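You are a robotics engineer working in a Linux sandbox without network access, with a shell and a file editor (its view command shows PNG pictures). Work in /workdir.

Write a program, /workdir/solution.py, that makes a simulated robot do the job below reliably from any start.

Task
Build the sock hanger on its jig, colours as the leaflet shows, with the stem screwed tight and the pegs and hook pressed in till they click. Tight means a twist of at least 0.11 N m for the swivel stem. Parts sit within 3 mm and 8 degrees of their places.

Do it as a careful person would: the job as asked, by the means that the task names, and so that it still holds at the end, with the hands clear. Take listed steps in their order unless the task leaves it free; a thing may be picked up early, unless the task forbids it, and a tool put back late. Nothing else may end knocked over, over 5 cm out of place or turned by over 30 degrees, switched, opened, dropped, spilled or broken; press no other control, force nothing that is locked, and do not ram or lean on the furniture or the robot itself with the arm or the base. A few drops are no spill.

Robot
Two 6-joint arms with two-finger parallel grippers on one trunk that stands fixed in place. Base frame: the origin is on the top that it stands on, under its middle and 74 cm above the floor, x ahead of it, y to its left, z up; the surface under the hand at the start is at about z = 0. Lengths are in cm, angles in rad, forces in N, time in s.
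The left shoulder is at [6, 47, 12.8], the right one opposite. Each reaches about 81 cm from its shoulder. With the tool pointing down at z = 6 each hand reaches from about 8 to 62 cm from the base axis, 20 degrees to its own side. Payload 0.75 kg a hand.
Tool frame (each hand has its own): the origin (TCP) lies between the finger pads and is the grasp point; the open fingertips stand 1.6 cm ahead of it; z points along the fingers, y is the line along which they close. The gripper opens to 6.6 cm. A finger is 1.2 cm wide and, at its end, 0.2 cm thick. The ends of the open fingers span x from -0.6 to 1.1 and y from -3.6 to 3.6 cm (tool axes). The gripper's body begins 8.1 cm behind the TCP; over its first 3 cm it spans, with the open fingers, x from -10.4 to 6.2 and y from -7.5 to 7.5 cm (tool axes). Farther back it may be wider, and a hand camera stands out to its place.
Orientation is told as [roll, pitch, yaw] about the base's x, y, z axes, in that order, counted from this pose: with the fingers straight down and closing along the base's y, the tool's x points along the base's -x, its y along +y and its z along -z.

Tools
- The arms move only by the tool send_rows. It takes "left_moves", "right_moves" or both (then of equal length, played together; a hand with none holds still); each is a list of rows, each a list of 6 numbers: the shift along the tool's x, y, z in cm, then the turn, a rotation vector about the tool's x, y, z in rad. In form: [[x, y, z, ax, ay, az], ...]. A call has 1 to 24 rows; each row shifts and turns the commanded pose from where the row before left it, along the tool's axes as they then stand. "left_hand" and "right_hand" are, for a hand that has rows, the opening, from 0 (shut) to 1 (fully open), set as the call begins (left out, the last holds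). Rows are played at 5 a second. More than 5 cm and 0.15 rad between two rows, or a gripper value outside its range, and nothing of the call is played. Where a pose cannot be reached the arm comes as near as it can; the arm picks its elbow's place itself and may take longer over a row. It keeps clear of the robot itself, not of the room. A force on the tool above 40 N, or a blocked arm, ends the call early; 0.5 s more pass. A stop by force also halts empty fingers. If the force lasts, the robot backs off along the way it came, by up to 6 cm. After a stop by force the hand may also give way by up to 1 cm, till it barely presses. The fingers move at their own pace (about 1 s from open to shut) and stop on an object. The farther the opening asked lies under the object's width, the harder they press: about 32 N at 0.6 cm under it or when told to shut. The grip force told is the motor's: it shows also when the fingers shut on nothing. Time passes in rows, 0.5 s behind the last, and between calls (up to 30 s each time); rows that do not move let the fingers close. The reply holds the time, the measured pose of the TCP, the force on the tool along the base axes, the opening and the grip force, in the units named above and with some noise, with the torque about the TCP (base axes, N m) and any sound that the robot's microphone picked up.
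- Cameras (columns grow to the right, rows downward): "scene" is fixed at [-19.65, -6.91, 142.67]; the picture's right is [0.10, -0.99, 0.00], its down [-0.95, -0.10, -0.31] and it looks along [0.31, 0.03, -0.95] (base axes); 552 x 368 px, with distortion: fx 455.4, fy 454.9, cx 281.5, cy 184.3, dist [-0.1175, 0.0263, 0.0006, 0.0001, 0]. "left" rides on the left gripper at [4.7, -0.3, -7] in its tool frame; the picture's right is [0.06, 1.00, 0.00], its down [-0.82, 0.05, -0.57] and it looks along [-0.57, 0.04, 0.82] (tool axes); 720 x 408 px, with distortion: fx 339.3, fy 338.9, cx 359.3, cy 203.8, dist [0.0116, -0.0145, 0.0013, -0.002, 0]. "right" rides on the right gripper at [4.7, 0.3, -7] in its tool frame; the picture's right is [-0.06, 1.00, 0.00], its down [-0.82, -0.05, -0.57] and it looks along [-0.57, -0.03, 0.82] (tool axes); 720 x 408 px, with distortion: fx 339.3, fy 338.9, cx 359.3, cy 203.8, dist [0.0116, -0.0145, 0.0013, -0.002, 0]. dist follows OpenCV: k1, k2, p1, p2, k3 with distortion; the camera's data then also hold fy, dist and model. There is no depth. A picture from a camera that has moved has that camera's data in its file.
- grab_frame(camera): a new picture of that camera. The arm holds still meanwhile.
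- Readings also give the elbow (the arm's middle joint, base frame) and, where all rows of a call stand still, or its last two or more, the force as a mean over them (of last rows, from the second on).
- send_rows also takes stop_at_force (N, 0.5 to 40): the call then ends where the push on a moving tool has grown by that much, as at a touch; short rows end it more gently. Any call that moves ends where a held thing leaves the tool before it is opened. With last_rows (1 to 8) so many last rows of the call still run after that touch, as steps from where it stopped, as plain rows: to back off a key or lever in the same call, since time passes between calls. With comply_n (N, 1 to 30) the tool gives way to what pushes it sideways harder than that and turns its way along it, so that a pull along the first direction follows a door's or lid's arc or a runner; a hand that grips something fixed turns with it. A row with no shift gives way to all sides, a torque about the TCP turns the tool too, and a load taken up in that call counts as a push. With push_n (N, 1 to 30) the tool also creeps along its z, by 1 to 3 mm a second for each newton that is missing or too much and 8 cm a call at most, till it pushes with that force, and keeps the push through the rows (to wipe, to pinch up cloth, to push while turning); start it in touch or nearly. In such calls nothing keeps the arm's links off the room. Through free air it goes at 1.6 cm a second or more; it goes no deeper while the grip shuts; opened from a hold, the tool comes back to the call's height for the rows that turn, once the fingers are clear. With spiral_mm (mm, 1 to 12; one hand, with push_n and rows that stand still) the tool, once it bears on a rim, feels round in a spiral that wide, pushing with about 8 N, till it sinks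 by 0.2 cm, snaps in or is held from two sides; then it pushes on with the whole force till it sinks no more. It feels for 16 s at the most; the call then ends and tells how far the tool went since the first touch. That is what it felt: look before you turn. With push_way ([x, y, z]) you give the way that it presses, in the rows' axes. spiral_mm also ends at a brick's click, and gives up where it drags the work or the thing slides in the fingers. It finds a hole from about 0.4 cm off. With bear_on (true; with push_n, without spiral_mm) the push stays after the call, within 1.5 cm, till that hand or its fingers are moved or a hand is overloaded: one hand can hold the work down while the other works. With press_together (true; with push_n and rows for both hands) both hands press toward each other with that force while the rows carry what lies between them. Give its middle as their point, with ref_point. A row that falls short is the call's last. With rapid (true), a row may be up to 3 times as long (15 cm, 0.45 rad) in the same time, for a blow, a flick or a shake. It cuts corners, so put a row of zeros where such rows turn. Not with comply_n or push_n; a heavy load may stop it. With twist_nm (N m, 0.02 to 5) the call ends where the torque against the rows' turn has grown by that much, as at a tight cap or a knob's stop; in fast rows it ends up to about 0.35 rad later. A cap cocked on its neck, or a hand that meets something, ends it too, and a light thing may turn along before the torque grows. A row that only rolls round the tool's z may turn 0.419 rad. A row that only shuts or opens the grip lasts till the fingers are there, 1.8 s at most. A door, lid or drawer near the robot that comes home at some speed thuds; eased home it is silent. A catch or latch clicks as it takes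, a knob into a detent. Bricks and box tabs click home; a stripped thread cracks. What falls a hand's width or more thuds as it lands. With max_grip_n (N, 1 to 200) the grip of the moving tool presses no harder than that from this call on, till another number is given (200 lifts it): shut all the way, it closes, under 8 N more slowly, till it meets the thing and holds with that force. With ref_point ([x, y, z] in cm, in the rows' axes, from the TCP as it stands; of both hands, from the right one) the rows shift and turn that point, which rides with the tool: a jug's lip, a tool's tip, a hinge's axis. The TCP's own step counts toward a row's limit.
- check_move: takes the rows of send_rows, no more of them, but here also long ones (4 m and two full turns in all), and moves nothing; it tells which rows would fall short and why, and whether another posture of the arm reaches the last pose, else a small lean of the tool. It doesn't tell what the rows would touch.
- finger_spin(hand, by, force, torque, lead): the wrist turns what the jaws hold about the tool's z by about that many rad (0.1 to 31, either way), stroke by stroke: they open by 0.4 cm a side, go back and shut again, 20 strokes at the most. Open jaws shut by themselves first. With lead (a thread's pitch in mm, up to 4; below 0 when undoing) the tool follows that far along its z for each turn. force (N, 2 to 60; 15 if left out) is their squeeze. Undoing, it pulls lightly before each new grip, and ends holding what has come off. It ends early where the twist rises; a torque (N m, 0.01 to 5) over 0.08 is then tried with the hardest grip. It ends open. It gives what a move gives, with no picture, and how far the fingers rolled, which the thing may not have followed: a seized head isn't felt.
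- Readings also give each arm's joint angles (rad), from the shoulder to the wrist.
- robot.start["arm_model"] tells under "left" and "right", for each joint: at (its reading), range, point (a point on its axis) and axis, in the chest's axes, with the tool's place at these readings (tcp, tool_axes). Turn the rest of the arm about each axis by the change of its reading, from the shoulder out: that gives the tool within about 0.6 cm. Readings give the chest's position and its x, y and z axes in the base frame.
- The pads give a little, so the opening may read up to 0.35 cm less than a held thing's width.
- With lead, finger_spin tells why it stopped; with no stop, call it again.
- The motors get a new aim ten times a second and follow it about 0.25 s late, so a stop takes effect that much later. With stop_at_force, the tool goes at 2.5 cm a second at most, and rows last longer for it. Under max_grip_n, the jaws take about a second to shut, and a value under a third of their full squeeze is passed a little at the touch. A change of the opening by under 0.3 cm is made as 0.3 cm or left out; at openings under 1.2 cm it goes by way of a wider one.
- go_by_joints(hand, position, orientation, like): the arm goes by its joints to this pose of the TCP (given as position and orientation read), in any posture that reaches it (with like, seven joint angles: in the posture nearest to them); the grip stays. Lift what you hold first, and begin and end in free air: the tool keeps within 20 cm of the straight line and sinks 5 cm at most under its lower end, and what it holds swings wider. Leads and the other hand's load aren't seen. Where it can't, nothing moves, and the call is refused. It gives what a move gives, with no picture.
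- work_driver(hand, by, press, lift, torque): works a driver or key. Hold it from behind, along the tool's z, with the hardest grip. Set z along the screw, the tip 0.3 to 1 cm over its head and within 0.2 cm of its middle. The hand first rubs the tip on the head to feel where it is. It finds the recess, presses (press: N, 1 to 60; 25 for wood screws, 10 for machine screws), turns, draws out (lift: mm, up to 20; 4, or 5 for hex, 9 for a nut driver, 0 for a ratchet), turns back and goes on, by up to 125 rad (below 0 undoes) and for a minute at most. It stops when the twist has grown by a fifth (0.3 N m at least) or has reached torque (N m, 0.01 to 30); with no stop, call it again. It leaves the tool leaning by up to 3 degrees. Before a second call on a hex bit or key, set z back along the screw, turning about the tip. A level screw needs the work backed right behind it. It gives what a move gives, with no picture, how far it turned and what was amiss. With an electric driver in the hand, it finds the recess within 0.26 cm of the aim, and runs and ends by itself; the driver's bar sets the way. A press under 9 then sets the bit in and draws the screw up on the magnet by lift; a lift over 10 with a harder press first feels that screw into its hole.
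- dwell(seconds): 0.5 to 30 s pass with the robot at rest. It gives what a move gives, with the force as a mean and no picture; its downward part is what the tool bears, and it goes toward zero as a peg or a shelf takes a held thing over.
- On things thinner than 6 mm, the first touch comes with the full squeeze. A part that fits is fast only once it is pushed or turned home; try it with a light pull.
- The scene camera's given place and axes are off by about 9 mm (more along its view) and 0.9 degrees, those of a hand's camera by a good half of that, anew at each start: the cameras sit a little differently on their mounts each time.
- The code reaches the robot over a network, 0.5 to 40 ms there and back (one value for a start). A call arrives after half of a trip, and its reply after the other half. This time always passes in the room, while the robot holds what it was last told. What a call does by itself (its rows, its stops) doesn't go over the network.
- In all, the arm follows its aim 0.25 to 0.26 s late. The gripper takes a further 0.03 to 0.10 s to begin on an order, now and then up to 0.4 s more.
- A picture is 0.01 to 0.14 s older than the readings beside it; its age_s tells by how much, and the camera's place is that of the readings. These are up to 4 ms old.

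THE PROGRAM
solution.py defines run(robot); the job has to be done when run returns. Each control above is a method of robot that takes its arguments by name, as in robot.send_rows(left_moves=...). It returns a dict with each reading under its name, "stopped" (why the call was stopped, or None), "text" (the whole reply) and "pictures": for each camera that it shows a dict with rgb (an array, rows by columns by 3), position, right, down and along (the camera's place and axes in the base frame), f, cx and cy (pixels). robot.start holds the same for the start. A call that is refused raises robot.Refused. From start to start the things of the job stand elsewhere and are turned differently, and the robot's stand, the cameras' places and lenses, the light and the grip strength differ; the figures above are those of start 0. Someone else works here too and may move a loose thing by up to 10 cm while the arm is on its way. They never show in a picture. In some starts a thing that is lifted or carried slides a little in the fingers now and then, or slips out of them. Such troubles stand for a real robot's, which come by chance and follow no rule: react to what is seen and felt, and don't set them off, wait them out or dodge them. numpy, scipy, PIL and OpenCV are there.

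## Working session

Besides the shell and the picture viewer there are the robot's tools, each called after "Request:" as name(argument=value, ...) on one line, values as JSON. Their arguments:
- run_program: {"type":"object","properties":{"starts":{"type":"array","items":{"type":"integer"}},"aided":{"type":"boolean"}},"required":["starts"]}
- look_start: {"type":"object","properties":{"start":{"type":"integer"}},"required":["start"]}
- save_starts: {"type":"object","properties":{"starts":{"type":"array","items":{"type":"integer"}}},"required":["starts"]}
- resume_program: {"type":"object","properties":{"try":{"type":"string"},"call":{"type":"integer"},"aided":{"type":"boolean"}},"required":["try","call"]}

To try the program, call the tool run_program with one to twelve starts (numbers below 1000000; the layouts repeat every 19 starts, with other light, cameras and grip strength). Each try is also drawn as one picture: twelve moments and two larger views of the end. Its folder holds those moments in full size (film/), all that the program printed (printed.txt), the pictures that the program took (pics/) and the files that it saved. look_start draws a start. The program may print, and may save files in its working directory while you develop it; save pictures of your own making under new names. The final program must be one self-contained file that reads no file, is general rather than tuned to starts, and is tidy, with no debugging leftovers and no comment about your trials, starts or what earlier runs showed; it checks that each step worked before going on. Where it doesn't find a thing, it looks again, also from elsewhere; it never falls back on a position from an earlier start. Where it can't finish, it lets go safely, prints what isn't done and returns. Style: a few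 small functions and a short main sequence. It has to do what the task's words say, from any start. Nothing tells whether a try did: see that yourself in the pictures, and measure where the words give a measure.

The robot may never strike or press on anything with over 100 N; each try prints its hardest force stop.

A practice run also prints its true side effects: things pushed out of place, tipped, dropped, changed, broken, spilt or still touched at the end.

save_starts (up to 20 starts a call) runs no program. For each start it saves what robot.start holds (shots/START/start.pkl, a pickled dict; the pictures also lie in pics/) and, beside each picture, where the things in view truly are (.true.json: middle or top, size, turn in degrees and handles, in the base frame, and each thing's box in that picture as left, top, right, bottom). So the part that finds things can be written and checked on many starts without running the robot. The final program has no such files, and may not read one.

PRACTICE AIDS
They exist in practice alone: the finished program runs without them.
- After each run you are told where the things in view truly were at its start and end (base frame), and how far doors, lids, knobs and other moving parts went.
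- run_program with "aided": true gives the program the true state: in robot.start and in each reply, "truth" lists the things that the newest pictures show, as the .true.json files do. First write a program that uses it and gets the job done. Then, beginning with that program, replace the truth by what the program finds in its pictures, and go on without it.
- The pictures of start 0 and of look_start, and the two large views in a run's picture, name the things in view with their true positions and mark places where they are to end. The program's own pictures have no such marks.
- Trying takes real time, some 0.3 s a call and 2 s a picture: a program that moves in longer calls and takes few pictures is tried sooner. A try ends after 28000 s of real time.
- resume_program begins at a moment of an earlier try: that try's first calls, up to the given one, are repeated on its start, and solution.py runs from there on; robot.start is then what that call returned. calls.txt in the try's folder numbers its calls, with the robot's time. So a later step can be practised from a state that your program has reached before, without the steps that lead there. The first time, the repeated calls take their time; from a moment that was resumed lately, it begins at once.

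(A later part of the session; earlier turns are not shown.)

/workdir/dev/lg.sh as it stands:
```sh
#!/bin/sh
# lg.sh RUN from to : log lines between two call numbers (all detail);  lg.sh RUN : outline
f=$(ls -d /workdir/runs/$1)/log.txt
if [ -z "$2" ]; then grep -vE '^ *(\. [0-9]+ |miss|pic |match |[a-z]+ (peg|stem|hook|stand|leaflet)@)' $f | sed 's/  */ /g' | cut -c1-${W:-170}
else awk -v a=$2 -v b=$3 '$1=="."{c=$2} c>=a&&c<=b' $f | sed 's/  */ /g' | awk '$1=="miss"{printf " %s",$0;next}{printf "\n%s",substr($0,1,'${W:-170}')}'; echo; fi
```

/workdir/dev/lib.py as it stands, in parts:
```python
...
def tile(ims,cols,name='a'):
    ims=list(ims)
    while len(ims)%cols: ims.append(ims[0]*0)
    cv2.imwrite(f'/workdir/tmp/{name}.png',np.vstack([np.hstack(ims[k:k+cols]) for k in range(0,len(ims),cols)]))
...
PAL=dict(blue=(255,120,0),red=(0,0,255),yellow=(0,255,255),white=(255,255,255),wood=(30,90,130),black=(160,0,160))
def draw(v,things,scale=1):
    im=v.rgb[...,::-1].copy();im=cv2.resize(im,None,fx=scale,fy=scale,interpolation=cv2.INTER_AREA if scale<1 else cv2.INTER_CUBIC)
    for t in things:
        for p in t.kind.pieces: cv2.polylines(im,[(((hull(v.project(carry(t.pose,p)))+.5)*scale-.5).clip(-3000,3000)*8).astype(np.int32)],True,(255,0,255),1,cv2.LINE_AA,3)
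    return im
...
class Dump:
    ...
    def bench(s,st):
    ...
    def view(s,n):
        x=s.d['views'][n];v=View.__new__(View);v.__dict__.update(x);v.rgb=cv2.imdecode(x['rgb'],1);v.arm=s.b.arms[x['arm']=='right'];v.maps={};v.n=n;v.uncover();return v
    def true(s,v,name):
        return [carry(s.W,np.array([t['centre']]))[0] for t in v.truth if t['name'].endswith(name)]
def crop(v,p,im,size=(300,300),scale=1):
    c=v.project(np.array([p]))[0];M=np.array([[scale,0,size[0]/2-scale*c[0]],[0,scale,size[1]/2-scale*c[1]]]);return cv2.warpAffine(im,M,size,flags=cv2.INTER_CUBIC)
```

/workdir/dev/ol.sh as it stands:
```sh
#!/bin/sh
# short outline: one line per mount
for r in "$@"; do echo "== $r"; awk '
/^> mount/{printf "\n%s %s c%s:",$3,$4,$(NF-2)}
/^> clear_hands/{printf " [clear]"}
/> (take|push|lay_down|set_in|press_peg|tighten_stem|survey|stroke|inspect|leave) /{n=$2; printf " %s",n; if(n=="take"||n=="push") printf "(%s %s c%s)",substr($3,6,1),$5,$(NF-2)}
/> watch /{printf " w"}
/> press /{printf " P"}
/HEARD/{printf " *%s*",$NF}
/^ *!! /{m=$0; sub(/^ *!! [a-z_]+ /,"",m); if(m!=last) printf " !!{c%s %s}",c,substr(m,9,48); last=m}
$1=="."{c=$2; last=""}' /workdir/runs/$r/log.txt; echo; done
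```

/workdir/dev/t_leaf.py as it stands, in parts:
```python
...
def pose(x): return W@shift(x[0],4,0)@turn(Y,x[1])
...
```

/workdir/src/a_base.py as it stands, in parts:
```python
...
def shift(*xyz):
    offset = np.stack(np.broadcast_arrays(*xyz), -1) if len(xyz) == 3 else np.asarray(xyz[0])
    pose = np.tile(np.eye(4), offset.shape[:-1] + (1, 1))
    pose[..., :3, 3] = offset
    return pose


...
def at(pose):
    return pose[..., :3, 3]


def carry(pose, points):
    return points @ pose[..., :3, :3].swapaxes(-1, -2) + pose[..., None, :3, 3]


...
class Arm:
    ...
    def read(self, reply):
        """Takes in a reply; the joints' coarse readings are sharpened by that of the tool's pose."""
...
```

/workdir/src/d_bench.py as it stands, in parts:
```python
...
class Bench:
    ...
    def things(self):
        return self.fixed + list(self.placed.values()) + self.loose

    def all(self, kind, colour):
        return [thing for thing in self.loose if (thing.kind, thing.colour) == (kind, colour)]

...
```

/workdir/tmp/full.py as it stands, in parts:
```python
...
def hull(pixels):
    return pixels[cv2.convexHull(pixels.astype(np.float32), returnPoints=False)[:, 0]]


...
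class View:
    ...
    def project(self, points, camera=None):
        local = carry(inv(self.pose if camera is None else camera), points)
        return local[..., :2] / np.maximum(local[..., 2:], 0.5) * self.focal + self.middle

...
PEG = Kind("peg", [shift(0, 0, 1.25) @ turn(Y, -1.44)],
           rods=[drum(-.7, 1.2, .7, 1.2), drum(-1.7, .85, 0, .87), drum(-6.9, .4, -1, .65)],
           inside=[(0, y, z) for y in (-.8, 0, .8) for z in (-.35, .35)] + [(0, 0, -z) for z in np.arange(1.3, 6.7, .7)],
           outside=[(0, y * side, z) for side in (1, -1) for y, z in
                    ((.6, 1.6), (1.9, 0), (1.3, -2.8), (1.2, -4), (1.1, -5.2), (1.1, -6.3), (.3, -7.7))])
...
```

Request:
run_program(starts=[19,20,22,23,26,27,28,30], aided=true)

```text
start 19: the program ran to its end; ended at 1592 s after 848 calls; force stops 0; side effects: none; picture: runs/034_start19/film.png
truly, at the start (base frame, cm): hanging peg middle [43.4, 34.9, 0.8], turned -92.0 degrees; hanging peg middle [13.0, -24.4, 0.8], turned -22.0 degrees; hanging peg middle [12.9, 23.8, 0.8], turned -103.0 degrees; hanging peg middle [21.0, -35.3, 0.8], turned 23.0 degrees; hanging peg middle [31.4, -16.2, 0.9], turned -49.0 degrees; hanging peg middle [39.8, 18.0, 0.8], turned 131.0 degrees; hanging peg middle [42.5, -25.7, 0.8], turned 87.0 degrees; hanging peg middle [43.9, 30.4, 0.8], turned -122.0 degrees; hanging peg middle [26.2, 35.1, 0.8], turned -19.0 degrees; hanging peg middle [38.6, -16.4, 0.8], turned -126.0 degrees; hanging peg middle [36.3, 16.3, 0.9], turned -56.0 degrees; hanging peg middle [14.0, -12.8, 0.8], turned -29.0 degrees; swivel stem middle [38.7, 28.0, 10.5], turned -88.0 degrees; swivel hook middle [37.8, -27.0, 12.1], turned -90.0 degrees; hanger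 ring middle [31.0, 0.0, 8.9], turned -90.0 degrees; peg stand middle [29.5, -27.0, 4.3], turned -90.0 degrees
truly, at the end (base frame, cm): hanging peg middle [42.5, -0.1, 6.0], turned 81.0 degrees; hanging peg middle [31.1, 11.4, 6.1], turned -149.0 degrees; hanging peg middle [19.4, -0.1, 6.0], turned 82.0 degrees; hanging peg middle [31.0, -11.5, 6.0], turned 170.0 degrees; hanging peg middle [22.8, -8.3, 6.1], turned 179.0 degrees; hanging peg middle [22.8, 8.1, 6.0], turned 77.0 degrees; hanging peg middle [39.2, -8.2, 6.0], turned 113.0 degrees; hanging peg middle [39.1, 8.1, 6.0], turned -172.0 degrees; hanging peg middle [35.3, -4.3, 6.0], turned 79.0 degrees; hanging peg middle [35.2, 4.2, 6.0], turned -75.0 degrees; hanging peg middle [26.7, -4.3, 6.0], turned 168.0 degrees; hanging peg middle [26.8, 4.2, 6.1], turned -90.0 degrees; swivel stem middle [31.0, -0.1, 11.9], turned -117.0 degrees; swivel hook middle [31.0, -0.1, 18.5], turned -68.0 degrees; peg stand middle [30.2, 27.7, 4.3], turned -88.0 degrees; peg stand middle [29.5, -25.5, 4.3], turned -80.0 degrees
The hanger is built.
calls 848 pics 111 real 1603 cpu 60

start 20: the program ran to its end; ended at 1818 s after 978 calls; force stops 0; side effects: none; picture: runs/034_start20/film.png
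truly, at the start (base frame, cm): hanging peg middle [21.8, 14.0, 0.8], turned 9.0 degrees; hanging peg middle [18.0, -16.3, 0.8], turned 125.0 degrees; hanging peg middle [36.4, 9.8, 0.8], turned -23.0 degrees; hanging peg middle [35.0, -22.4, 0.8], turned 165.0 degrees; hanging peg middle [30.4, -43.0, 0.8], turned -173.0 degrees; hanging peg middle [11.6, 20.9, 0.8], turned 83.0 degrees; hanging peg middle [44.0, -24.0, 0.8], turned -170.0 degrees; hanging peg middle [52.6, 11.0, 0.8], turned -89.0 degrees; hanging peg middle [19.4, -31.1, 0.8], turned 17.0 degrees; hanging peg middle [31.4, 27.8, 1.0], turned -112.0 degrees; hanging peg middle [38.6, -45.3, 0.8], turned -68.0 degrees; swivel stem middle [32.2, 21.6, 10.5], turned -86.0 degrees; swivel hook middle [42.9, -34.4, 12.1], turned -83.0 degrees; hanger ring middle [36.0, -5.0, 8.9], turned -90.0 degrees; peg stand middle [34.7, -35.3, 4.3], turned -83.0 degrees; peg stand middle [24.0, 21.0, 4.3], turned -86.0 degrees
truly, at the end (base frame, cm): hanging peg middle [35.9, -16.5, 6.1], turned 162.0 degrees; hanging peg middle [35.9, 6.6, 6.0], turned -169.0 degrees; hanging peg middle [24.5, -5.0, 6.1], turned 107.0 degrees; hanging peg middle [47.6, -5.0, 6.1], turned -83.0 degrees; hanging peg middle [44.1, -13.1, 6.0], turned -82.0 degrees; hanging peg middle [27.8, -13.1, 6.0], turned 155.0 degrees; hanging peg middle [44.1, 2.9, 6.1], turned -177.0 degrees; hanging peg middle [27.8, 3.1, 6.0], turned 161.0 degrees; hanging peg middle [31.7, -0.8, 6.1], turned 171.0 degrees; hanging peg middle [40.2, -9.2, 6.1], turned -103.0 degrees; hanging peg middle [40.2, -0.7, 6.1], turned 165.0 degrees; hanging peg middle [31.7, -9.2, 6.0], turned 107.0 degrees; swivel stem middle [35.9, -5.0, 11.9], turned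 -86.0 degrees; swivel hook middle [35.9, -5.0, 18.5], turned -90.0 degrees; peg stand middle [34.6, -35.3, 4.3], turned -83.0 degrees; peg stand middle [23.8, 21.0, 4.3], turned -85.0 degrees
Trouble: the part was not found
The hanger is built.
calls 978 pics 151 real 1754 cpu 95

start 22: the program ran to its end; ended at 1973 s after 1154 calls; force stops 0; side effects: none; picture: runs/034_start22/film.png
truly, at the start (base frame, cm): hanging peg middle [34.2, 23.8, 0.8], turned -178.0 degrees; hanging peg middle [18.0, -10.4, 0.9], turned -58.0 degrees; hanging peg middle [19.8, 34.8, 0.8], turned 80.0 degrees; hanging peg middle [27.6, -39.0, 0.8], turned -10.0 degrees; hanging peg middle [37.6, -37.2, 0.8], turned -148.0 degrees; hanging peg middle [48.4, 32.2, 0.8], turned 79.0 degrees; hanging peg middle [23.3, -10.0, 0.9], turned 93.0 degrees; hanging peg middle [25.4, 40.9, 0.8], turned -46.0 degrees; hanging peg middle [23.6, 22.5, 0.9], turned -85.0 degrees; hanging peg middle [31.7, -35.2, 0.9], turned -150.0 degrees; hanging peg middle [18.8, 24.9, 0.8], turned 48.0 degrees; hanging peg middle [21.0, -24.0, 0.8], turned -97.0 degrees; swivel stem middle [42.8, 32.0, 10.5], turned -90.0 degrees; swivel hook middle [45.3, -26.3, 12.1], turned -90.0 degrees; hanger ring middle [36.0, 5.0, 8.9], turned -90.0 degrees; peg stand middle [37.0, -26.3, 4.3], turned -90.0 degrees
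truly, at the end (base frame, cm): hanging peg middle [36.0, -6.6, 6.1], turned 162.0 degrees; hanging peg middle [24.6, 4.9, 6.1], turned -30.0 degrees; hanging peg middle [47.5, 4.9, 6.0], turned 108.0 degrees; hanging peg middle [36.1, 16.4, 6.0], turned -108.0 degrees; hanging peg middle [27.9, -3.1, 6.0], turned -65.0 degrees; hanging peg middle [44.3, -3.2, 6.1], turned 98.0 degrees; hanging peg middle [44.1, 13.1, 6.0], turned -160.0 degrees; hanging peg middle [28.0, 13.1, 6.0], turned 102.0 degrees; hanging peg middle [40.4, 0.7, 6.1], turned 75.0 degrees; hanging peg middle [40.3, 9.2, 6.0], turned -100.0 degrees; hanging peg middle [31.8, 9.2, 6.0], turned 83.0 degrees; hanging peg middle [31.9, 0.7, 6.1], turned -99.0 degrees; swivel stem middle [36.0, 4.9, 11.9], turned -128.0 degrees; swivel hook middle [36.0, 4.9, 18.5], turned -121.0 degrees; peg stand middle [34.3, 32.8, 4.3], turned -90.0 degrees; peg stand middle [36.8, -26.3, 4.3], turned -90.0 degrees
Trouble: the part was not found
Trouble: the left arm did not follow
Trouble: something is in the way of the left hand
Trouble: the stem is not seen to be home
The hanger is built.
calls 1154 pics 245 real 2000 cpu 98

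start 23: the program ran to its end; ended at 1876 s after 1073 calls; force stops 0; side effects: none; picture: runs/034_start23/film.png
truly, at the start (base frame, cm): hanging peg middle [37.9, 43.4, 0.8], turned 147.0 degrees; hanging peg middle [42.4, -33.9, 0.8], turned 4.0 degrees; hanging peg middle [34.5, 22.7, 0.8], turned -177.0 degrees; hanging peg middle [21.2, -31.6, 0.8], turned 136.0 degrees; hanging peg middle [34.8, -33.8, 0.8], turned -131.0 degrees; hanging peg middle [29.4, 27.7, 0.9], turned -21.0 degrees; hanging peg middle [34.1, -11.7, 0.8], turned -23.0 degrees; hanging peg middle [43.3, 24.0, 0.8], turned -119.0 degrees; hanging peg middle [56.5, 32.4, 0.8], turned 64.0 degrees; hanging peg middle [47.9, -10.8, 0.8], turned 180.0 degrees; hanging peg middle [55.4, 38.1, 0.8], turned 18.0 degrees; hanging peg middle [39.9, -13.7, 0.8], turned -165.0 degrees; swivel stem middle [48.7, 35.5, 10.5], turned -72.0 degrees; swivel hook middle [42.8, -22.0, 12.1], turned -90.0 degrees; hanger ring middle [36.0, 5.0, 8.9], turned -90.0 degrees; peg stand middle [34.5, -22.0, 4.3], turned -90.0 degrees
truly, at the end (base frame, cm): hanging peg middle [24.6, 4.9, 6.0], turned 80.0 degrees; hanging peg middle [36.1, 16.4, 6.0], turned -109.0 degrees; hanging peg middle [36.0, -6.5, 6.0], turned 161.0 degrees; hanging peg middle [47.5, 5.0, 6.0], turned -163.0 degrees; hanging peg middle [27.9, 13.1, 6.0], turned -80.0 degrees; hanging peg middle [44.2, -3.0, 6.1], turned 171.0 degrees; hanging peg middle [44.2, 13.1, 6.0], turned -98.0 degrees; hanging peg middle [27.9, -3.1, 6.0], turned 168.0 degrees; hanging peg middle [31.8, 0.7, 6.0], turned 81.0 degrees; hanging peg middle [40.3, 9.1, 6.0], turned -169.0 degrees; hanging peg middle [31.8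, 9.2, 6.0], turned 99.0 degrees; hanging peg middle [40.4, 0.7, 6.1], turned -78.0 degrees; swivel stem middle [36.0, 5.0, 11.9], turned -114.0 degrees; swivel hook middle [36.0, 4.9, 18.5], turned -119.0 degrees; peg stand middle [43.5, 35.1, 4.3], turned -69.0 degrees; peg stand middle [34.4, -22.0, 4.3], turned -90.0 degrees
Trouble: the part cannot be reached
Trouble: the part was not found
The hanger is built.
calls 1073 pics 185 real 1866 cpu 92

start 26: the program ran to its end; ended at 1675 s after 901 calls; force stops 0; side effects: none; picture: runs/034_start26/film.png
truly, at the start (base frame, cm): hanging peg middle [24.8, 35.8, 0.8], turned -138.0 degrees; hanging peg middle [39.8, -37.1, 0.8], turned -168.0 degrees; hanging peg middle [47.4, 4.0, 0.8], turned 78.0 degrees; hanging peg middle [29.9, -34.5, 0.9], turned 114.0 degrees; hanging peg middle [19.9, -40.9, 0.8], turned -86.0 degrees; hanging peg middle [16.0, 26.5, 0.8], turned 104.0 degrees; hanging peg middle [13.0, -30.5, 0.8], turned -145.0 degrees; hanging peg middle [22.5, 17.7, 0.8], turned 162.0 degrees; hanging peg middle [32.3, 40.0, 0.8], turned 111.0 degrees; hanging peg middle [12.7, -15.3, 0.8], turned -1.0 degrees; hanging peg middle [42.1, 18.8, 0.8], turned 49.0 degrees; hanging peg middle [32.0, -16.6, 1.4], turned 71.0 degrees; swivel stem middle [37.8, 27.0, 10.5], turned -90.0 degrees; swivel hook middle [42.2, -25.8, 12.1], turned -93.0 degrees; hanger ring middle [31.0, 0.0, 8.9], turned -90.0 degrees; peg stand middle [33.9, -25.3, 4.3], turned -93.0 degrees
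truly, at the end (base frame, cm): hanging peg middle [42.6, -0.1, 6.1], turned 74.0 degrees; hanging peg middle [19.5, 0.0, 6.0], turned -79.0 degrees; hanging peg middle [31.0, -11.4, 6.1], turned 161.0 degrees; hanging peg middle [31.0, 11.5, 6.0], turned -107.0 degrees; hanging peg middle [22.9, 8.2, 6.1], turned -70.0 degrees; hanging peg middle [39.1, -8.2, 6.0], turned 98.0 degrees; hanging peg middle [39.2, 8.0, 6.1], turned -158.0 degrees; hanging peg middle [22.7, -8.1, 6.1], turned 80.0 degrees; hanging peg middle [26.7, 4.3, 6.1], turned 11.0 degrees; hanging peg middle [35.3, 4.2, 6.0], turned -99.0 degrees; hanging peg middle [26.7, -4.2, 6.0], turned 164.0 degrees; hanging peg middle [35.2, -4.3, 6.0], turned -99.0 degrees; swivel stem middle [31.0, 0.0, 11.9], turned -122.0 degrees; swivel hook middle [31.0, 0.0, 18.5], turned -78.0 degrees; peg stand middle [29.4, 27.1, 4.3], turned -90.0 degrees; peg stand middle [33.9, -25.3, 4.3], turned -93.0 degrees
Trouble: the white peg does not go into its seat
The hanger is built.
calls 901 pics 144 real 1678 cpu 69

start 27: the program ran to its end; ended at 1676 s after 1034 calls; force stops 0; side effects: none; picture: runs/034_start27/film.png
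truly, at the start (base frame, cm): hanging peg middle [26.9, 24.2, 1.0], turned 64.0 degrees; hanging peg middle [24.0, -14.6, 0.8], turned 0.0 degrees; hanging peg middle [49.6, 32.3, 0.8], turned 150.0 degrees; hanging peg middle [17.0, -15.7, 0.8], turned -112.0 degrees; hanging peg middle [54.1, -7.4, 1.0], turned 46.0 degrees; hanging peg middle [18.5, 38.4, 0.8], turned -109.0 degrees; hanging peg middle [50.7, -4.5, 0.9], turned -159.0 degrees; hanging peg middle [26.5, 39.4, 0.8], turned 0.0 degrees; hanging peg middle [19.1, 20.7, 0.8], turned -97.0 degrees; hanging peg middle [38.8, -34.5, 0.8], turned -125.0 degrees; hanging peg middle [21.2, 30.9, 0.8], turned 90.0 degrees; hanging peg middle [29.8, -11.7, 0.8], turned 5.0 degrees; swivel stem middle [42.8, 32.0, 10.5], turned -90.0 degrees; swivel hook middle [53.9, -16.5, 12.1], turned -85.0 degrees; hanger ring middle [36.0, 5.0, 8.9], turned -90.0 degrees; peg stand middle [45.6, -17.2, 4.3], turned -85.0 degrees
truly, at the end (base frame, cm): hanging peg middle [47.6, 4.9, 6.1], turned 95.0 degrees; hanging peg middle [36.0, 16.5, 6.1], turned -147.0 degrees; hanging peg middle [35.9, -6.5, 6.0], turned 170.0 degrees; hanging peg middle [24.5, 5.1, 6.0], turned -65.0 degrees; hanging peg middle [54.1, -7.4, 1.0], turned 47.0 degrees; hanging peg middle [44.2, 13.1, 6.0], turned 100.0 degrees; hanging peg middle [27.9, 13.2, 6.0], turned -143.0 degrees; hanging peg middle [27.8, -3.1, 6.1], turned 173.0 degrees; hanging peg middle [31.8, 9.3, 6.0], turned 165.0 degrees; hanging peg middle [40.2, 9.2, 6.0], turned -80.0 degrees; hanging peg middle [40.2, 0.6, 6.1], turned 155.0 degrees; hanging peg middle [31.9, 0.8, 6.1], turned -98.0 degrees; swivel stem middle [42.8, 32.0, 10.5], turned -90.0 degrees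; swivel hook middle [53.9, -16.5, 12.1], turned -85.0 degrees; peg stand middle [34.5, 32.0, 4.3], turned -90.0 degrees; peg stand middle [45.6, -17.2, 4.3], turned -85.0 degrees
Trouble: the part cannot be reached
Trouble: the part cannot be reached
Trouble: the part cannot be reached
Trouble: the part cannot be reached
Trouble: the part cannot be reached
Trouble: the part cannot be reached
Trouble: the part cannot be reached
Trouble: the part cannot be reached
Not done (given up after 8 tries): yellow peg, black stem, blue hook
calls 1034 pics 254 real 1632 cpu 95

start 28: the program ran to its end; ended at 1621 s after 859 calls; force stops 0; side effects: none; picture: runs/034_start28/film.png
truly, at the start (base frame, cm): hanging peg middle [35.9, 33.3, 0.9], turned 34.0 degrees; hanging peg middle [24.9, -44.9, 0.8], turned -49.0 degrees; hanging peg middle [38.0, 16.6, 1.0], turned 69.0 degrees; hanging peg middle [44.1, -46.2, 0.8], turned 41.0 degrees; hanging peg middle [39.6, -44.3, 0.8], turned -23.0 degrees; hanging peg middle [49.5, 22.6, 0.8], turned -71.0 degrees; hanging peg middle [50.8, -30.5, 0.8], turned 125.0 degrees; hanging peg middle [23.3, 13.2, 0.8], turned 123.0 degrees; hanging peg middle [29.9, -46.6, 0.8], turned -34.0 degrees; hanging peg middle [42.0, 12.3, 0.8], turned -160.0 degrees; hanging peg middle [18.9, -34.1, 0.8], turned -36.0 degrees; swivel stem middle [41.3, 23.4, 10.5], turned -89.0 degrees; swivel hook middle [43.7, -36.4, 12.1], turned -95.0 degrees; hanger ring middle [36.0, -5.0, 8.9], turned -90.0 degrees; peg stand middle [35.4, -35.7, 4.3], turned -95.0 degrees; peg stand middle [33.0, 23.4, 4.3], turned -89.0 degrees
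truly, at the end (base frame, cm): hanging peg middle [24.5, -5.0, 6.0], turned 52.0 degrees; hanging peg middle [36.1, -16.5, 6.1], turned -81.0 degrees; hanging peg middle [47.7, -5.0, 6.1], turned 90.0 degrees; hanging peg middle [36.0, 6.4, 6.0], turned -163.0 degrees; hanging peg middle [44.1, -13.1, 6.0], turned -70.0 degrees; hanging peg middle [27.9, -13.1, 6.0], turned 106.0 degrees; hanging peg middle [44.1, 3.0, 6.1], turned -179.0 degrees; hanging peg middle [27.9, 3.1, 6.0], turned 13.0 degrees; hanging peg middle [31.8, -9.2, 6.0], turned 106.0 degrees; hanging peg middle [40.3, -9.2, 6.0], turned -100.0 degrees; hanging peg middle [31.8, -0.6, 6.1], turned 168.0 degrees; hanging peg middle [40.3, -0.8, 6.1], turned -104.0 degrees; swivel stem middle [36.0, -5.0, 11.9], turned -170.0 degrees; swivel hook middle [36.0, -5.0, 18.5], turned -82.0 degrees; peg stand middle [35.4, -35.7, 4.3], turned -95.0 degrees; peg stand middle [32.9, 23.4, 4.3], turned -89.0 degrees
Trouble: no free way for the left arm
The hanger is built.
calls 859 pics 136 real 1628 cpu 69

start 30: the program ran to its end; ended at 1108 s after 728 calls; force stops 0; side effects: none; picture: runs/034_start30/film.png
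truly, at the start (base frame, cm): hanging peg middle [16.3, 17.1, 0.8], turned -93.0 degrees; hanging peg middle [35.4, -12.4, 0.9], turned 97.0 degrees; hanging peg middle [29.0, 41.5, 0.8], turned -178.0 degrees; hanging peg middle [47.4, -29.1, 0.9], turned 120.0 degrees; hanging peg middle [45.0, -13.0, 0.8], turned -40.0 degrees; hanging peg middle [39.2, 20.6, 0.8], turned -45.0 degrees; hanging peg middle [39.8, -34.0, 0.8], turned -90.0 degrees; hanging peg middle [51.3, 33.3, 0.8], turned 132.0 degrees; hanging peg middle [27.4, -30.3, 0.9], turned -69.0 degrees; hanging peg middle [20.3, 40.8, 0.8], turned 56.0 degrees; hanging peg middle [49.2, -24.3, 0.9], turned 124.0 degrees; swivel stem middle [39.5, 32.2, 10.5], turned -94.0 degrees; swivel hook middle [42.8, -22.0, 12.1], turned -90.0 degrees; hanger ring middle [36.0, 5.0, 8.9], turned -90.0 degrees; peg stand middle [34.5, -22.0, 4.3], turned -90.0 degrees; peg stand middle [31.2, 32.8, 4.3], turned -94.0 degrees
truly, at the end (base frame, cm): hanging peg middle [16.3, 17.1, 0.8], turned -93.0 degrees; hanging peg middle [35.4, -12.4, 0.9], turned 97.0 degrees; hanging peg middle [29.0, 41.5, 0.8], turned -179.0 degrees; hanging peg middle [47.4, -29.1, 0.9], turned 120.0 degrees; hanging peg middle [45.0, -13.0, 0.8], turned -40.0 degrees; hanging peg middle [39.2, 20.6, 0.8], turned -45.0 degrees; hanging peg middle [39.8, -34.0, 0.8], turned -90.0 degrees; hanging peg middle [51.3, 33.3, 0.8], turned 132.0 degrees; hanging peg middle [31.8, 0.7, 6.0], turned 59.0 degrees; hanging peg middle [31.8, 9.3, 6.0], turned 127.0 degrees; hanging peg middle [18.3, 40.2, 0.9], turned 125.0 degrees; hanging peg middle [40.3, 9.2, 6.0], turned 171.0 degrees; swivel stem middle [37.9, 31.3, 10.5], turned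 -95.0 degrees; swivel hook middle [42.8, -22.0, 12.1], turned -90.0 degrees; peg stand middle [29.7, 32.0, 4.3], turned -94.0 degrees; peg stand middle [34.5, -22.0, 4.3], turned -90.0 degrees
Trouble: the part cannot be reached
Trouble: the part cannot be reached
Trouble: the part cannot be reached
Trouble: the part cannot be reached
Trouble: the part cannot be reached
Trouble: the part cannot be reached
Trouble: the part cannot be reached
Trouble: the part cannot be reached
Not done (given up after 8 tries): red peg, white peg, white peg, white peg, white peg, yellow peg, yellow peg, yellow peg, yellow peg, black stem, blue hook
calls 728 pics 250 real 1023 cpu 99
```

```bash
cd /workdir && sh dev/ol.sh 034_start19 034_start27 034_start30 | cut -c1-420
```

```text
== 034_start19
 survey
red peg(4.2,4.2) c99: take(r 0.77 c102) lay_down take(r 0.80 c124) set_in w w leave press_peg P *snap*
red peg(-4.2,4.2) c161: take(r 0.80 c165) lay_down take(r 0.80 c182) set_in w w leave press_peg P *snap*
red peg(-4.2,-4.2) c219: take(l 0.77 c222) lay_down take(l 0.80 c241) set_in w w leave press_peg P *snap*
red peg(4.2,-4.2) c277: take(l 0.36 c281) lay_down take(l 0.80 c301) set_in w w leave press_peg P *snap*
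white peg(11.5,0.0) c342: take(l 0.80 c346) set_in w w leave press_peg P *snap*
white peg(0.0,11.5) c383: take(r 0.80 c387) set_in w w leave press_peg P *snap*
white peg(-11.5,0.0) c423: take(l 0.80 c426) lay_down take(l 0.80 c443) set_in w w leave press_peg P *snap*
white peg(-0.0,-11.5) c478: push(r 0.20 c481) take(r 0.75 c495) set_in w w leave press_peg P *snap*
yellow peg(8.1,8.1) c532: take(l 0.80 c536) set_in w w leave press_peg P *snap*
yellow peg(-8.1,8.1) c570: take(l 0.59 c573) set_in w w leave press_peg P *snap*
yellow peg(-8.1,-8.1) c607: take(r 0.58 c612) lay_down take(r 0.80 c632) set_in w w leave press_peg P *snap*
yellow peg(8.1,-8.1) c670: take(r 0.57 c675) set_in w w leave press_peg P *snap*
black stem(0.0,0.0) c712: take(l 0.80 c716) set_in w w leave tighten_stem stroke stroke stroke stroke inspect
blue hook(0.0,0.0) c798: take(r 0.80 c801) set_in w w leave P *snap* leave [clear]
== 034_start27
 survey
red peg(4.2,4.2) c101: take(r 0.80 c104) set_in w w leave press_peg P *snap*
red peg(-4.2,4.2) c138: take(l 0.80 c141) lay_down take(l 0.80 c159) set_in w w leave press_peg P *snap*
red peg(-4.2,-4.2) c192: take(r 0.78 c196) lay_down take(r 0.80 c213) set_in w w leave press_peg P *snap*
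red peg(4.2,-4.2) c249: push(l 0.79 c254) take(l 0.41 c271) set_in w w leave press_peg P *snap*
white peg(11.5,0.0) c311: take(l 0.79 c314) set_in w w leave press_peg P *snap*
white peg(0.0,11.5) c353: take(r 0.31 c358) set_in w w leave press_peg P *snap*
white peg(-11.5,0.0) c393: take(r 0.80 c397) set_in w w leave press_peg P *snap*
white peg(-0.0,-11.5) c429: take(l 0.72 c432) set_in w w leave press_peg P *snap*
yellow peg(8.1,8.1) c473: take(l 0.80 c477) lay_down take(l 0.80 c495) set_in w w leave press_peg P *snap*
yellow peg(-8.1,8.1) c534: take(r 0.80 c539) lay_down take(r 0.80 c561) set_in w w w leave press_peg P *snap*
yellow peg(-8.1,-8.1) c599: push(l 0.24 c602) take(l 0.80 c618) lay_down take(l 0.80 c636) set_in w w leave press_peg P *snap*
yellow peg(8.1,-8.1) c674: !!{c674 'the part cannot be reached')} [clear]
yellow peg(8.1,-8.1) c677: inspect survey !!{c726 'the part cannot be reached')} [clear]
yellow peg(8.1,-8.1) c728: inspect survey !!{c777 'the part cannot be reached')} [clear]
yellow peg(8.1,-8.1) c779: inspect survey !!{c828 'the part cannot be reached')} [clear]
yellow peg(8.1,-8.1) c830: inspect survey !!{c879 'the part cannot be reached')} [clear]
yellow peg(8.1,-8.1) c881: inspect survey !!{c930 'the part cannot be reached')} [clear]
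yellow peg(8.1,-8.1) c932: inspect survey !!{c981 'the part cannot be reached')} [clear]
yellow peg(8.1,-8.1) c983: inspect survey !!{c1032 'the part cannot be reached')} [clear]
== 034_start30
 survey
red peg(4.2,4.2) c163: take(r 0.80 c167) lay_down take(r 0.80 c183) set_in w w leave press_peg P *snap*
red peg(-4.2,4.2) c216: take(r 0.80 c220) lay_down take(r 0.80 c237) set_in w w leave press_peg P *snap*
red peg(-4.2,-4.2) c269: push(l 0.35 c272) push(l 0.80 c286) take(l 0.47 c303) lay_down take(l 0.80 c320) set_in w w leave press_peg P *snap*
red peg(4.2,-4.2) c350: push(l 0.80 c355) !!{c369 'the part cannot be reached')} [clear]
red peg(4.2,-4.2) c371: inspect survey !!{c420 'the part cannot be reached')} [clear]
red peg(4.2,-4.2) c422: inspect survey !!{c471 'the part cannot be reached')} [clear]
red peg(4.2,-4.2) c473: inspect survey !!{c522 'the part cannot be reached')} [clear]
red peg(4.2,-4.2) c524: inspect survey !!{c573 'the part cannot be reached')} [clear]
red peg(4.2,-4.2) c575: inspect survey !!{c624 'the part cannot be reached')} [clear]
red peg(4.2,-4.2) c626: inspect survey !!{c675 'the part cannot be reached')} [clear]
red peg(4.2,-4.2) c677: inspect survey !!{c726 'the part cannot be reached')} [clear]
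```

```bash
cd /workdir && sh dev/ol.sh 034_start20 034_start22 034_start23 034_start26 034_start28 | grep -E '^==|!!|push|lay_down' | cut -c1-520
```

```text
== 034_start20
red peg(-4.2,-4.2) c170: take(r 0.76 c174) lay_down take(r 0.80 c192) set_in w w leave press_peg P *snap*
red peg(4.2,-4.2) c223: take(r 0.80 c226) lay_down take(r 0.80 c243) set_in w w leave press_peg P *snap*
white peg(-11.5,0.0) c354: push(l 0.80 c357) take(l 0.74 c377) lay_down take(l 0.80 c397) set_in w w leave press_peg P *snap*
white peg(-0.0,-11.5) c430: push(l 0.80 c437) push(r 0.57 c453) push(r 0.18 c473) !!{c488 'the part was not found')} [clear]
white peg(-0.0,-11.5) c490: inspect survey push(l -0.15 c544) take(l 0.70 c571) set_in w w leave press_peg P *snap*
yellow peg(-8.1,-8.1) c684: push(l 0.80 c687) push(l 0.80 c703) take(l 0.79 c718) lay_down take(l 0.80 c735) set_in w w leave press_peg P *snap*
yellow peg(8.1,-8.1) c768: push(r 0.73 c771) push(r 0.56 c785) take(r 0.60 c800) lay_down take(r 0.80 c816) set_in w w leave press_peg P *snap*
== 034_start22
red peg(4.2,-4.2) c262: take(l 0.80 c265) lay_down take(l 0.80 c281) set_in w w leave press_peg P *snap*
white peg(0.0,11.5) c349: take(r 0.80 c353) lay_down take(r 0.80 c371) set_in w w leave press_peg P *snap*
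white peg(-11.5,0.0) c402: take(r 0.80 c406) lay_down take(r 0.80 c422) set_in w w leave press_peg P *snap*
white peg(-0.0,-11.5) c454: !!{c455 'the part was not found')} [clear]
white peg(-0.0,-11.5) c459: inspect survey push(l 0.01 c553) push(l -0.12 c569) take(l 0.68 c588) set_in w w leave press_peg P *snap*
yellow peg(-8.1,8.1) c661: take(l 0.80 c664) lay_down take(l 0.80 c681) set_in !!{c692 'the left arm did not follow')} [clear] lay_down
yellow peg(-8.1,-8.1) c784: take(r 0.76 c789) lay_down take(r 0.80 c806) set_in w w leave press_peg P *snap*
yellow peg(8.1,-8.1) c834: take(l 0.54 c839) !!{c848 'something is in the way of the left hand')} [clear]
yellow peg(8.1,-8.1) c851: inspect survey take(l 0.74 c903) lay_down take(l 0.80 c919) set_in w w leave press_peg P *snap*
black stem(0.0,0.0) c955: take(l 0.80 c959) set_in w w leave tighten_stem stroke stroke stroke stroke inspect !!{c1027 'the stem is not seen to be home')} [clear]
== 034_start23
red peg(4.2,4.2) c142: take(r 0.80 c145) lay_down take(r 0.80 c163) set_in w w leave press_peg P *snap*
red peg(-4.2,4.2) c202: take(l 0.80 c206) lay_down take(l 0.80 c223) set_in w w leave press_peg P *snap*
red peg(-4.2,-4.2) c257: take(l 0.80 c260) lay_down take(l 0.80 c276) set_in w w leave press_peg P *snap*
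red peg(4.2,-4.2) c311: push(r 0.80 c316) push(r 0.80 c340) take(r 0.80 c358) lay_down take(r 0.80 c374) set_in w w leave press_peg P *snap*
white peg(0.0,11.5) c447: take(r 0.80 c451) lay_down take(r 0.80 c469) set_in w w leave press_peg P *snap*
white peg(-11.5,0.0) c500: take(l 0.80 c503) lay_down take(l 0.80 c519) set_in w w leave press_peg P *snap*
white peg(-0.0,-11.5) c554: push(l 0.03 c557) take(l 0.77 c575) set_in w w leave press_peg P *snap*
yellow peg(-8.1,8.1) c648: take(r 0.80 c652) lay_down take(r 0.80 c669) set_in w w leave press_peg P *snap*
yellow peg(-8.1,-8.1) c704: take(l 0.74 c707) lay_down take(l 0.80 c723) set_in w w leave press_peg P *snap*
yellow peg(8.1,-8.1) c755: push(l 0.80 c759) !!{c772 'the part cannot be reached')} [clear]
yellow peg(8.1,-8.1) c774: inspect survey take(l -0.24 c826) lay_down !!{c840 'the part was not found')} [clear]
== 034_start26
red peg(-4.2,4.2) c138: take(l 0.80 c141) lay_down take(l 0.80 c159) set_in w w leave press_peg P *snap*
red peg(-4.2,-4.2) c190: take(l 0.74 c193) lay_down take(l 0.80 c210) set_in w w leave press_peg P *snap*
red peg(4.2,-4.2) c243: take(r 0.42 c246) lay_down take(r 0.80 c263) set_in w w leave press_peg P *snap*
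white peg(11.5,0.0) c296: take(l 0.80 c301) set_in w w w w w w w !!{c354 'the white peg does not go into its seat')} [clear] lay_down
white peg(-0.0,-11.5) c525: take(l 0.49 c528) lay_down take(l 0.80 c545) set_in w w leave press_peg P *snap*
yellow peg(-8.1,-8.1) c651: take(l 0.45 c654) lay_down take(l 0.80 c672) set_in w w leave press_peg P *snap*
yellow peg(8.1,-8.1) c705: push(l 0.80 c710) take(l 0.75 c724) lay_down take(l 0.80 c744) set_in w w leave press_peg P *snap*
== 034_start28
red peg(-4.2,-4.2) c172: take(l 0.80 c176) lay_down !!{c184 o free way for the left arm')} [clear] lay_down
red peg(4.2,-4.2) c281: take(r 0.80 c284) lay_down take(r 0.80 c302) set_in w w leave press_peg P *snap*
white peg(0.0,11.5) c370: take(r 0.80 c377) lay_down take(r 0.80 c396) set_in w w leave press_peg P *snap*
white peg(-11.5,0.0) c430: take(l 0.80 c433) lay_down take(l 0.80 c450) set_in w w leave press_peg P *snap*
white peg(-0.0,-11.5) c480: take(r 0.80 c483) lay_down take(r 0.80 c500) set_in w w leave press_peg P *snap*
yellow peg(-8.1,8.1) c564: take(l 0.80 c571) lay_down take(l 0.80 c587) set_in w w leave press_peg P *snap*
yellow peg(-8.1,-8.1) c616: take(l 0.74 c619) lay_down take(l 0.80 c636) set_in w w leave press_peg P *snap*
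yellow peg(8.1,-8.1) c669: push(r 0.28 c672) take(r 0.80 c688) lay_down take(r 0.80 c706) set_in w w leave press_peg P *snap*
```

```bash
cd /workdir && cat > dev/t_map.py <<'EOF'
# top-down map of the model at events: t_map.py RUN:ev[:x,y,halfsize] ...
exec(open('/workdir/dev/lib.py').read())
def topmap(b,c=(35,0),h=55,size=600,extra=()):
    im=np.full((size,size,3),(120,150,120),np.uint8);s=size/2/h
    px=lambda p:(np.c_[size/2-(p[:,1]-c[1])*s,size/2-(p[:,0]-c[0])*s]).astype(np.float32)
    for t in sorted(b.things(),key=lambda t:t.kind is PEG):
        for p in t.kind.pieces:
            q=hull(px(carry(t.pose,p))).astype(np.int32)
            if t.kind is PEG: cv2.fillConvexPoly(im,q,PAL[t.colour])
            cv2.polylines(im,[q],True,(0,0,0),1,cv2.LINE_AA)
    for P,col in extra:
        for u in px(P[:,:3]): cv2.circle(im,tuple(u.astype(int).tolist()),2,col,-1)
    return im
if __name__=='__main__' and 't_map' in sys.argv[0]:
    ims=[]
    for a in sys.argv[1:]:
        run,ev,*c=a.split(':');D_=Dump(run);b=D_.bench(int(ev));c=eval(c[0]) if c else (35,0,55)
        ims.append(topmap(b,c[:2],c[2]))
    tile(ims,2)
EOF
grep -n -E "call (674|726) ev" runs/034_start27/log.txt | cut -c1-200; grep -n -E "call (350|355|369|420) ev" runs/034_start30/log.txt | cut -c1-300; W=260 sh dev/lg.sh 034_start30 350 369
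```

```text
1325:> mount  yellow peg(8.1,-8.1) call 674 ev 202
1326: > fetch  peg yellow call 674 ev 203
1327:  > plan_pick  [yellow peg@[ 53.31 -11.65   1.25][-0.15 -0.98  0.13]] call 674 ev 204
1331:> clear_hands  call 674 ev 205
1389:  > find_things  [view102 view103 view104 view105 view106] call 726 ev 209
1398: > fetch  peg yellow call 726 ev 210
1399:  > plan_pick  [yellow peg@[ 53.75 -11.88   1.25][-0.12 -0.98  0.13]] call 726 ev 211
1403:> clear_hands  call 726 ev 212
594:> mount  red peg(4.2,-4.2) call 350 ev 76
595: > fetch  peg red call 350 ev 77
596:  > plan_pick  [red peg@[18.14 38.46  1.25][-0.58 -0.8   0.13]] call 350 ev 78
611:  > push Move(left room 0.80 score 0.85 w0 to [19.58 42.37  2.14] z[-0.43 -0.04 -0.9 ] q[-0.04 -0.2   2.26  0.05  1.5  -1.52] red peg@[18.73 44.29  1.25][0.57 0.81 0.13]) call 355 ev 83
637:  > check  view95 call 369 ev 84
639:  > plan_pick  [red peg@[15.42 38.46  1.25][-0.8  -0.58  0.13]] call 369 ev 85
643:> clear_hands  call 369 ev 86
700:  > find_things  [view98 view99 view100 view101 view102] call 420 ev 90
717: > fetch  peg red call 420 ev 91
718:  > plan_pick  [red peg@[15.42 38.44  1.25][-0.8  -0.59  0.13]] call 420 ev 92
722:> clear_hands  call 420 ev 93

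 . 350 616.2 l 6 [31.32 1.08 17.95] F [-3.4, 7.8, -2.5] Tz -0.06 w 0.88 0.0 q [ 0.03 1.71 -2.84]   miss [-0.07 0.07 0.1 ]
> mount red peg(4.2,-4.2) call 350 ev 76
 > fetch peg red call 350 ev 77
 > plan_pick [red peg@[18.14 38.46 1.25][-0.58 -0.8 0.13]] call 350 ev 78
 < plan_pick [free Move(left room 0.11 score -0.15 w2.2 to [20.91 42.1 1.82] z[ 0. 0.01 -1. ] q[ 0.32 -0.63 2.5 0.02 1.26 -1.33] red peg@[18.14 38.46 1.25][-0.58 -0.8 0.13])] TRUE-EST [-2.82 1.5 0.05] tilt 84/83 cpu 0.7
 . 351 621.6 l 21 [20.96 41.89 11.98] F [2.4, -1.9, 2.4] Tz -0.03 w 3.28 0.1 q [ 0.02 1.25 -1.33] 
 pic 93 left call 352 [21.12 46.72 18.61]
 > check view93 call 352 ev 79
 < check [1, 3, 4] cpu 0.5
 > plan_pick [red peg@[18.71 44.2 1.25][0.62 0.77 0.13]] call 352 ev 80
 < plan_pick [push Move(left room 0.80 score 0.89 w0 to [19.22 42.23 2.23] z[-0.3 -0.01 -0.96] q[ 0. -0.37 2.36 0.04 1.44 -1.54] red peg@[18.71 44.2 1.25][0.62 0.77 0.13])] TRUE-EST [0.35 0.61 0.05] tilt 84/83 cpu 0.6
 . 353 624.1 l 4 [22. 46.63 11.72] F [-3.4, -0.9, -1.8] Tz 0.03 w 3.28 0.0 q [ 0.04 1.43 -1.53] 
 pic 94 left call 354 [23.62 51.53 18.14]
 > check view94 call 354 ev 81
 < check [1, 2, 4] cpu 0.3
 > plan_pick [red peg@[18.73 44.29 1.25][0.57 0.81 0.13]] call 354 ev 82
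 < plan_pick [push Move(left room 0.80 score 0.85 w0 to [19.58 42.37 2.14] z[-0.43 -0.04 -0.9 ] q[-0.04 -0.2 2.26 0.05 1.5 -1.52] red peg@[18.73 44.29 1.25][0.57 0.81 0.13])] TRUE-EST [0.18 0.64 0.05] tilt 84/83 cpu 0.5
 . 355 626.1 l 3 [23.68 47.05 11.19] F [-2.6, -0.5, -1.2] Tz -0.04 w 0.0 24.1 q [ 0.05 1.51 -1.52] 
 > push Move(left room 0.80 score 0.85 w0 to [19.58 42.37 2.14] z[-0.43 -0.04 -0.9 ] q[-0.04 -0.2 2.26 0.05 1.5 -1.52] red peg@[18.73 44.29 1.25][0.57 0.81 0.13]) call 355 ev 83
 . 356 628.4 l 7 [22.24 47.05 8.03] F [0.4, -0.3, 1.5] Tz -0.05 w 0.0 24.1 q [ 0.05 1.38 -1.52]   miss [0.2 0.07 0.04]
 . 357 629.5 l 3 [22.11 47.04 7.98] F [3.2, 0.4, -0.4] Tz -0.01 w 0.0 24.3 q [ 0.05 1.38 -1.52]   miss [ 0.07 0.06 -0.01]
 . 358 631.4 l 6 [21.08 46.85 5.83] F [0.4, 1.0, 1.3] Tz -0.13 w 0.0 23.9 q [ 0.05 1.29 -1.52]   miss [ 0.12 -0.05 0.09]
 . 359 633.0 l 5 [20.08 46.81 3.97] F [0.9, -0.5, 1.7] Tz -0.02 w 0.0 23.9 q [ 0.06 1.2 -1.52]   miss [-0.02 -0.01 0.03]
 . 360 634.5 l 5 [19.23 46.76 2.09] F [0.3, 0.5, 1.4] Tz 0.02 w 0.0 24.8 q [ 0.06 1.11 -1.52]   miss [ 0. 0.01 -0.05]
 . 361 636.1 l 5 [19.28 45.2 2.14] F [-2.1, 1.3, -0.5] Tz -0.08 w 0.0 24.5 q [ 0.09 1.11 -1.47]   miss [-0.08 0.04 0. ]
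 . 362 637.6 l 5 [19.38 43.93 2.15] F [-4.2, 3.0, 3.7] Tz -0.07 w 0.0 25.0 q [ 0.12 1.11 -1.42]   miss [-0.08 0.16 0.01]
 . 363 639.2 l 5 [19.72 42.93 2.27] F [-2.4, 8.3, 10.5] Tz -0.16 w 0.0 23.9 q [ 0.13 1.12 -1.39]   miss [0.13 0.56 0.13]
 . 364 640.7 l 5 [19.69 42.7 2.28] F [2.7, 9.2, 13.3] Tz -0.14 w 0.0 24.1 q [ 0.14 1.12 -1.39]   miss [0.11 0.33 0.14]
 . 365 642.1 l 4 [19.62 42.59 2.21] F [-0.2, 8.4, 13.0] Tz -0.16 w 0.0 24.0 q [ 0.14 1.12 -1.38]   miss [0.04 0.22 0.07]
 . 366 644.2 l 8 [23.86 42.44 10.93] F [0.1, 0.1, -2.2] Tz 0.0 w 0.0 24.4 q [ 0.13 1.5 -1.37]   miss [-0.12 -0.44 -0.28]
 . 367 646.2 l 7 [18.76 47.93 23.46] F [0.1, 0.3, -1.8] Tz -0.02 w 6.6 0.0 q [-0.14 1.92 -0.96] 
 pic 95 left call 368 [18.72 50.46 31.27]
 . 369 649.0 l 11 [33.22 43.55 34.31] F [-2.4, 1.2, -3.1] Tz -0.07 w 6.6 0.1 q [-0. 1.7 -0.01] 
 > check view95 call 369 ev 84
 < check [1, 3, 4] cpu 0.2
 > plan_pick [red peg@[15.42 38.46 1.25][-0.8 -0.58 0.13]] call 369 ev 85
 !! plan_pick Trouble('the part cannot be reached')
 !! fetch Trouble('the part cannot be reached')
!! mount Trouble('the part cannot be reached')
> clear_hands call 369 ev 86
```

```bash
cd /workdir && OMP_NUM_THREADS=1 python dev/t_map.py 034_start27:211 034_start27:211:50,-8,14 034_start30:76 034_start30:91:20,38,14
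```

```text
(no output)
```

View /workdir/tmp/a.png

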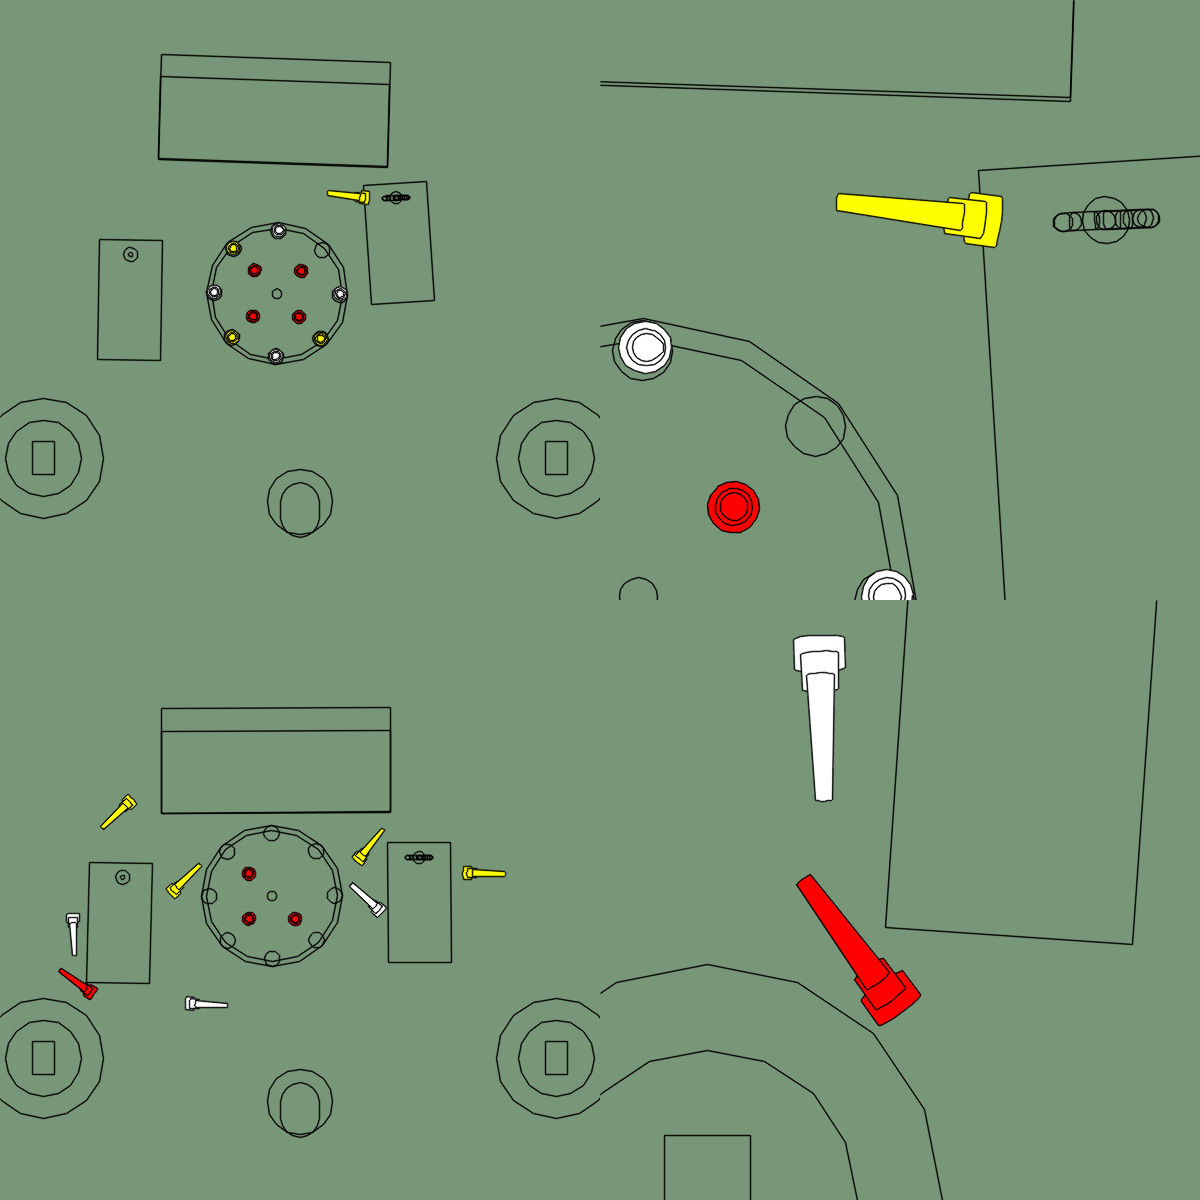

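```bash
cd /workdir && cat > dev/t_see.py <<'EOF'
# crops of all views since a given view showing a place: t_see.py RUN ev x y firstview lastview
exec(open('/workdir/dev/lib.py').read())
run,ev=sys.argv[1],int(sys.argv[2]);p=np.array([float(sys.argv[3]),float(sys.argv[4]),1]);D_=Dump(run);b=D_.bench(ev);ims=[]
for n in range(int(sys.argv[5]),int(sys.argv[6])+1):
    v=D_.view(n);u=v.project(p[None])[0]
    if (u>10).all() and (u<np.array(v.size)-10).all() and v.clear[int(u[1]),int(u[0])] and norm(at(v.pose)-p)<48:
        s=norm(at(v.pose)-p)/339*18
        im=crop(v,p,draw(v,[t for t in b.loose]),(300,300),s);cv2.putText(im,str(n),(3,14),0,.5,(255,255,255));ims.append(im)
        T=[t for t in D_.true(v,'peg')];T=min(T,key=lambda t:norm(t-p)) if T else None
print(T,[at(t.pose@shift(0,0,-3.1)) for t in b.loose if t.kind is PEG and norm(at(t.pose)-p)<6])
tile(ims[:12],4)
EOF
OMP_NUM_THREADS=1 python dev/t_see.py 034_start27 211 54 -9 100 123; cp tmp/a.png tmp/b.png;  OMP_NUM_THREADS=1 python dev/t_see.py 034_start30 82 18 41 84 110
```

```text
[54.01 -8.51  1.  ] [array([54.13, -8.83,  0.85])]
[17.83 40.23  0.9 ] [array([16.95, 41.79,  0.85])]
```

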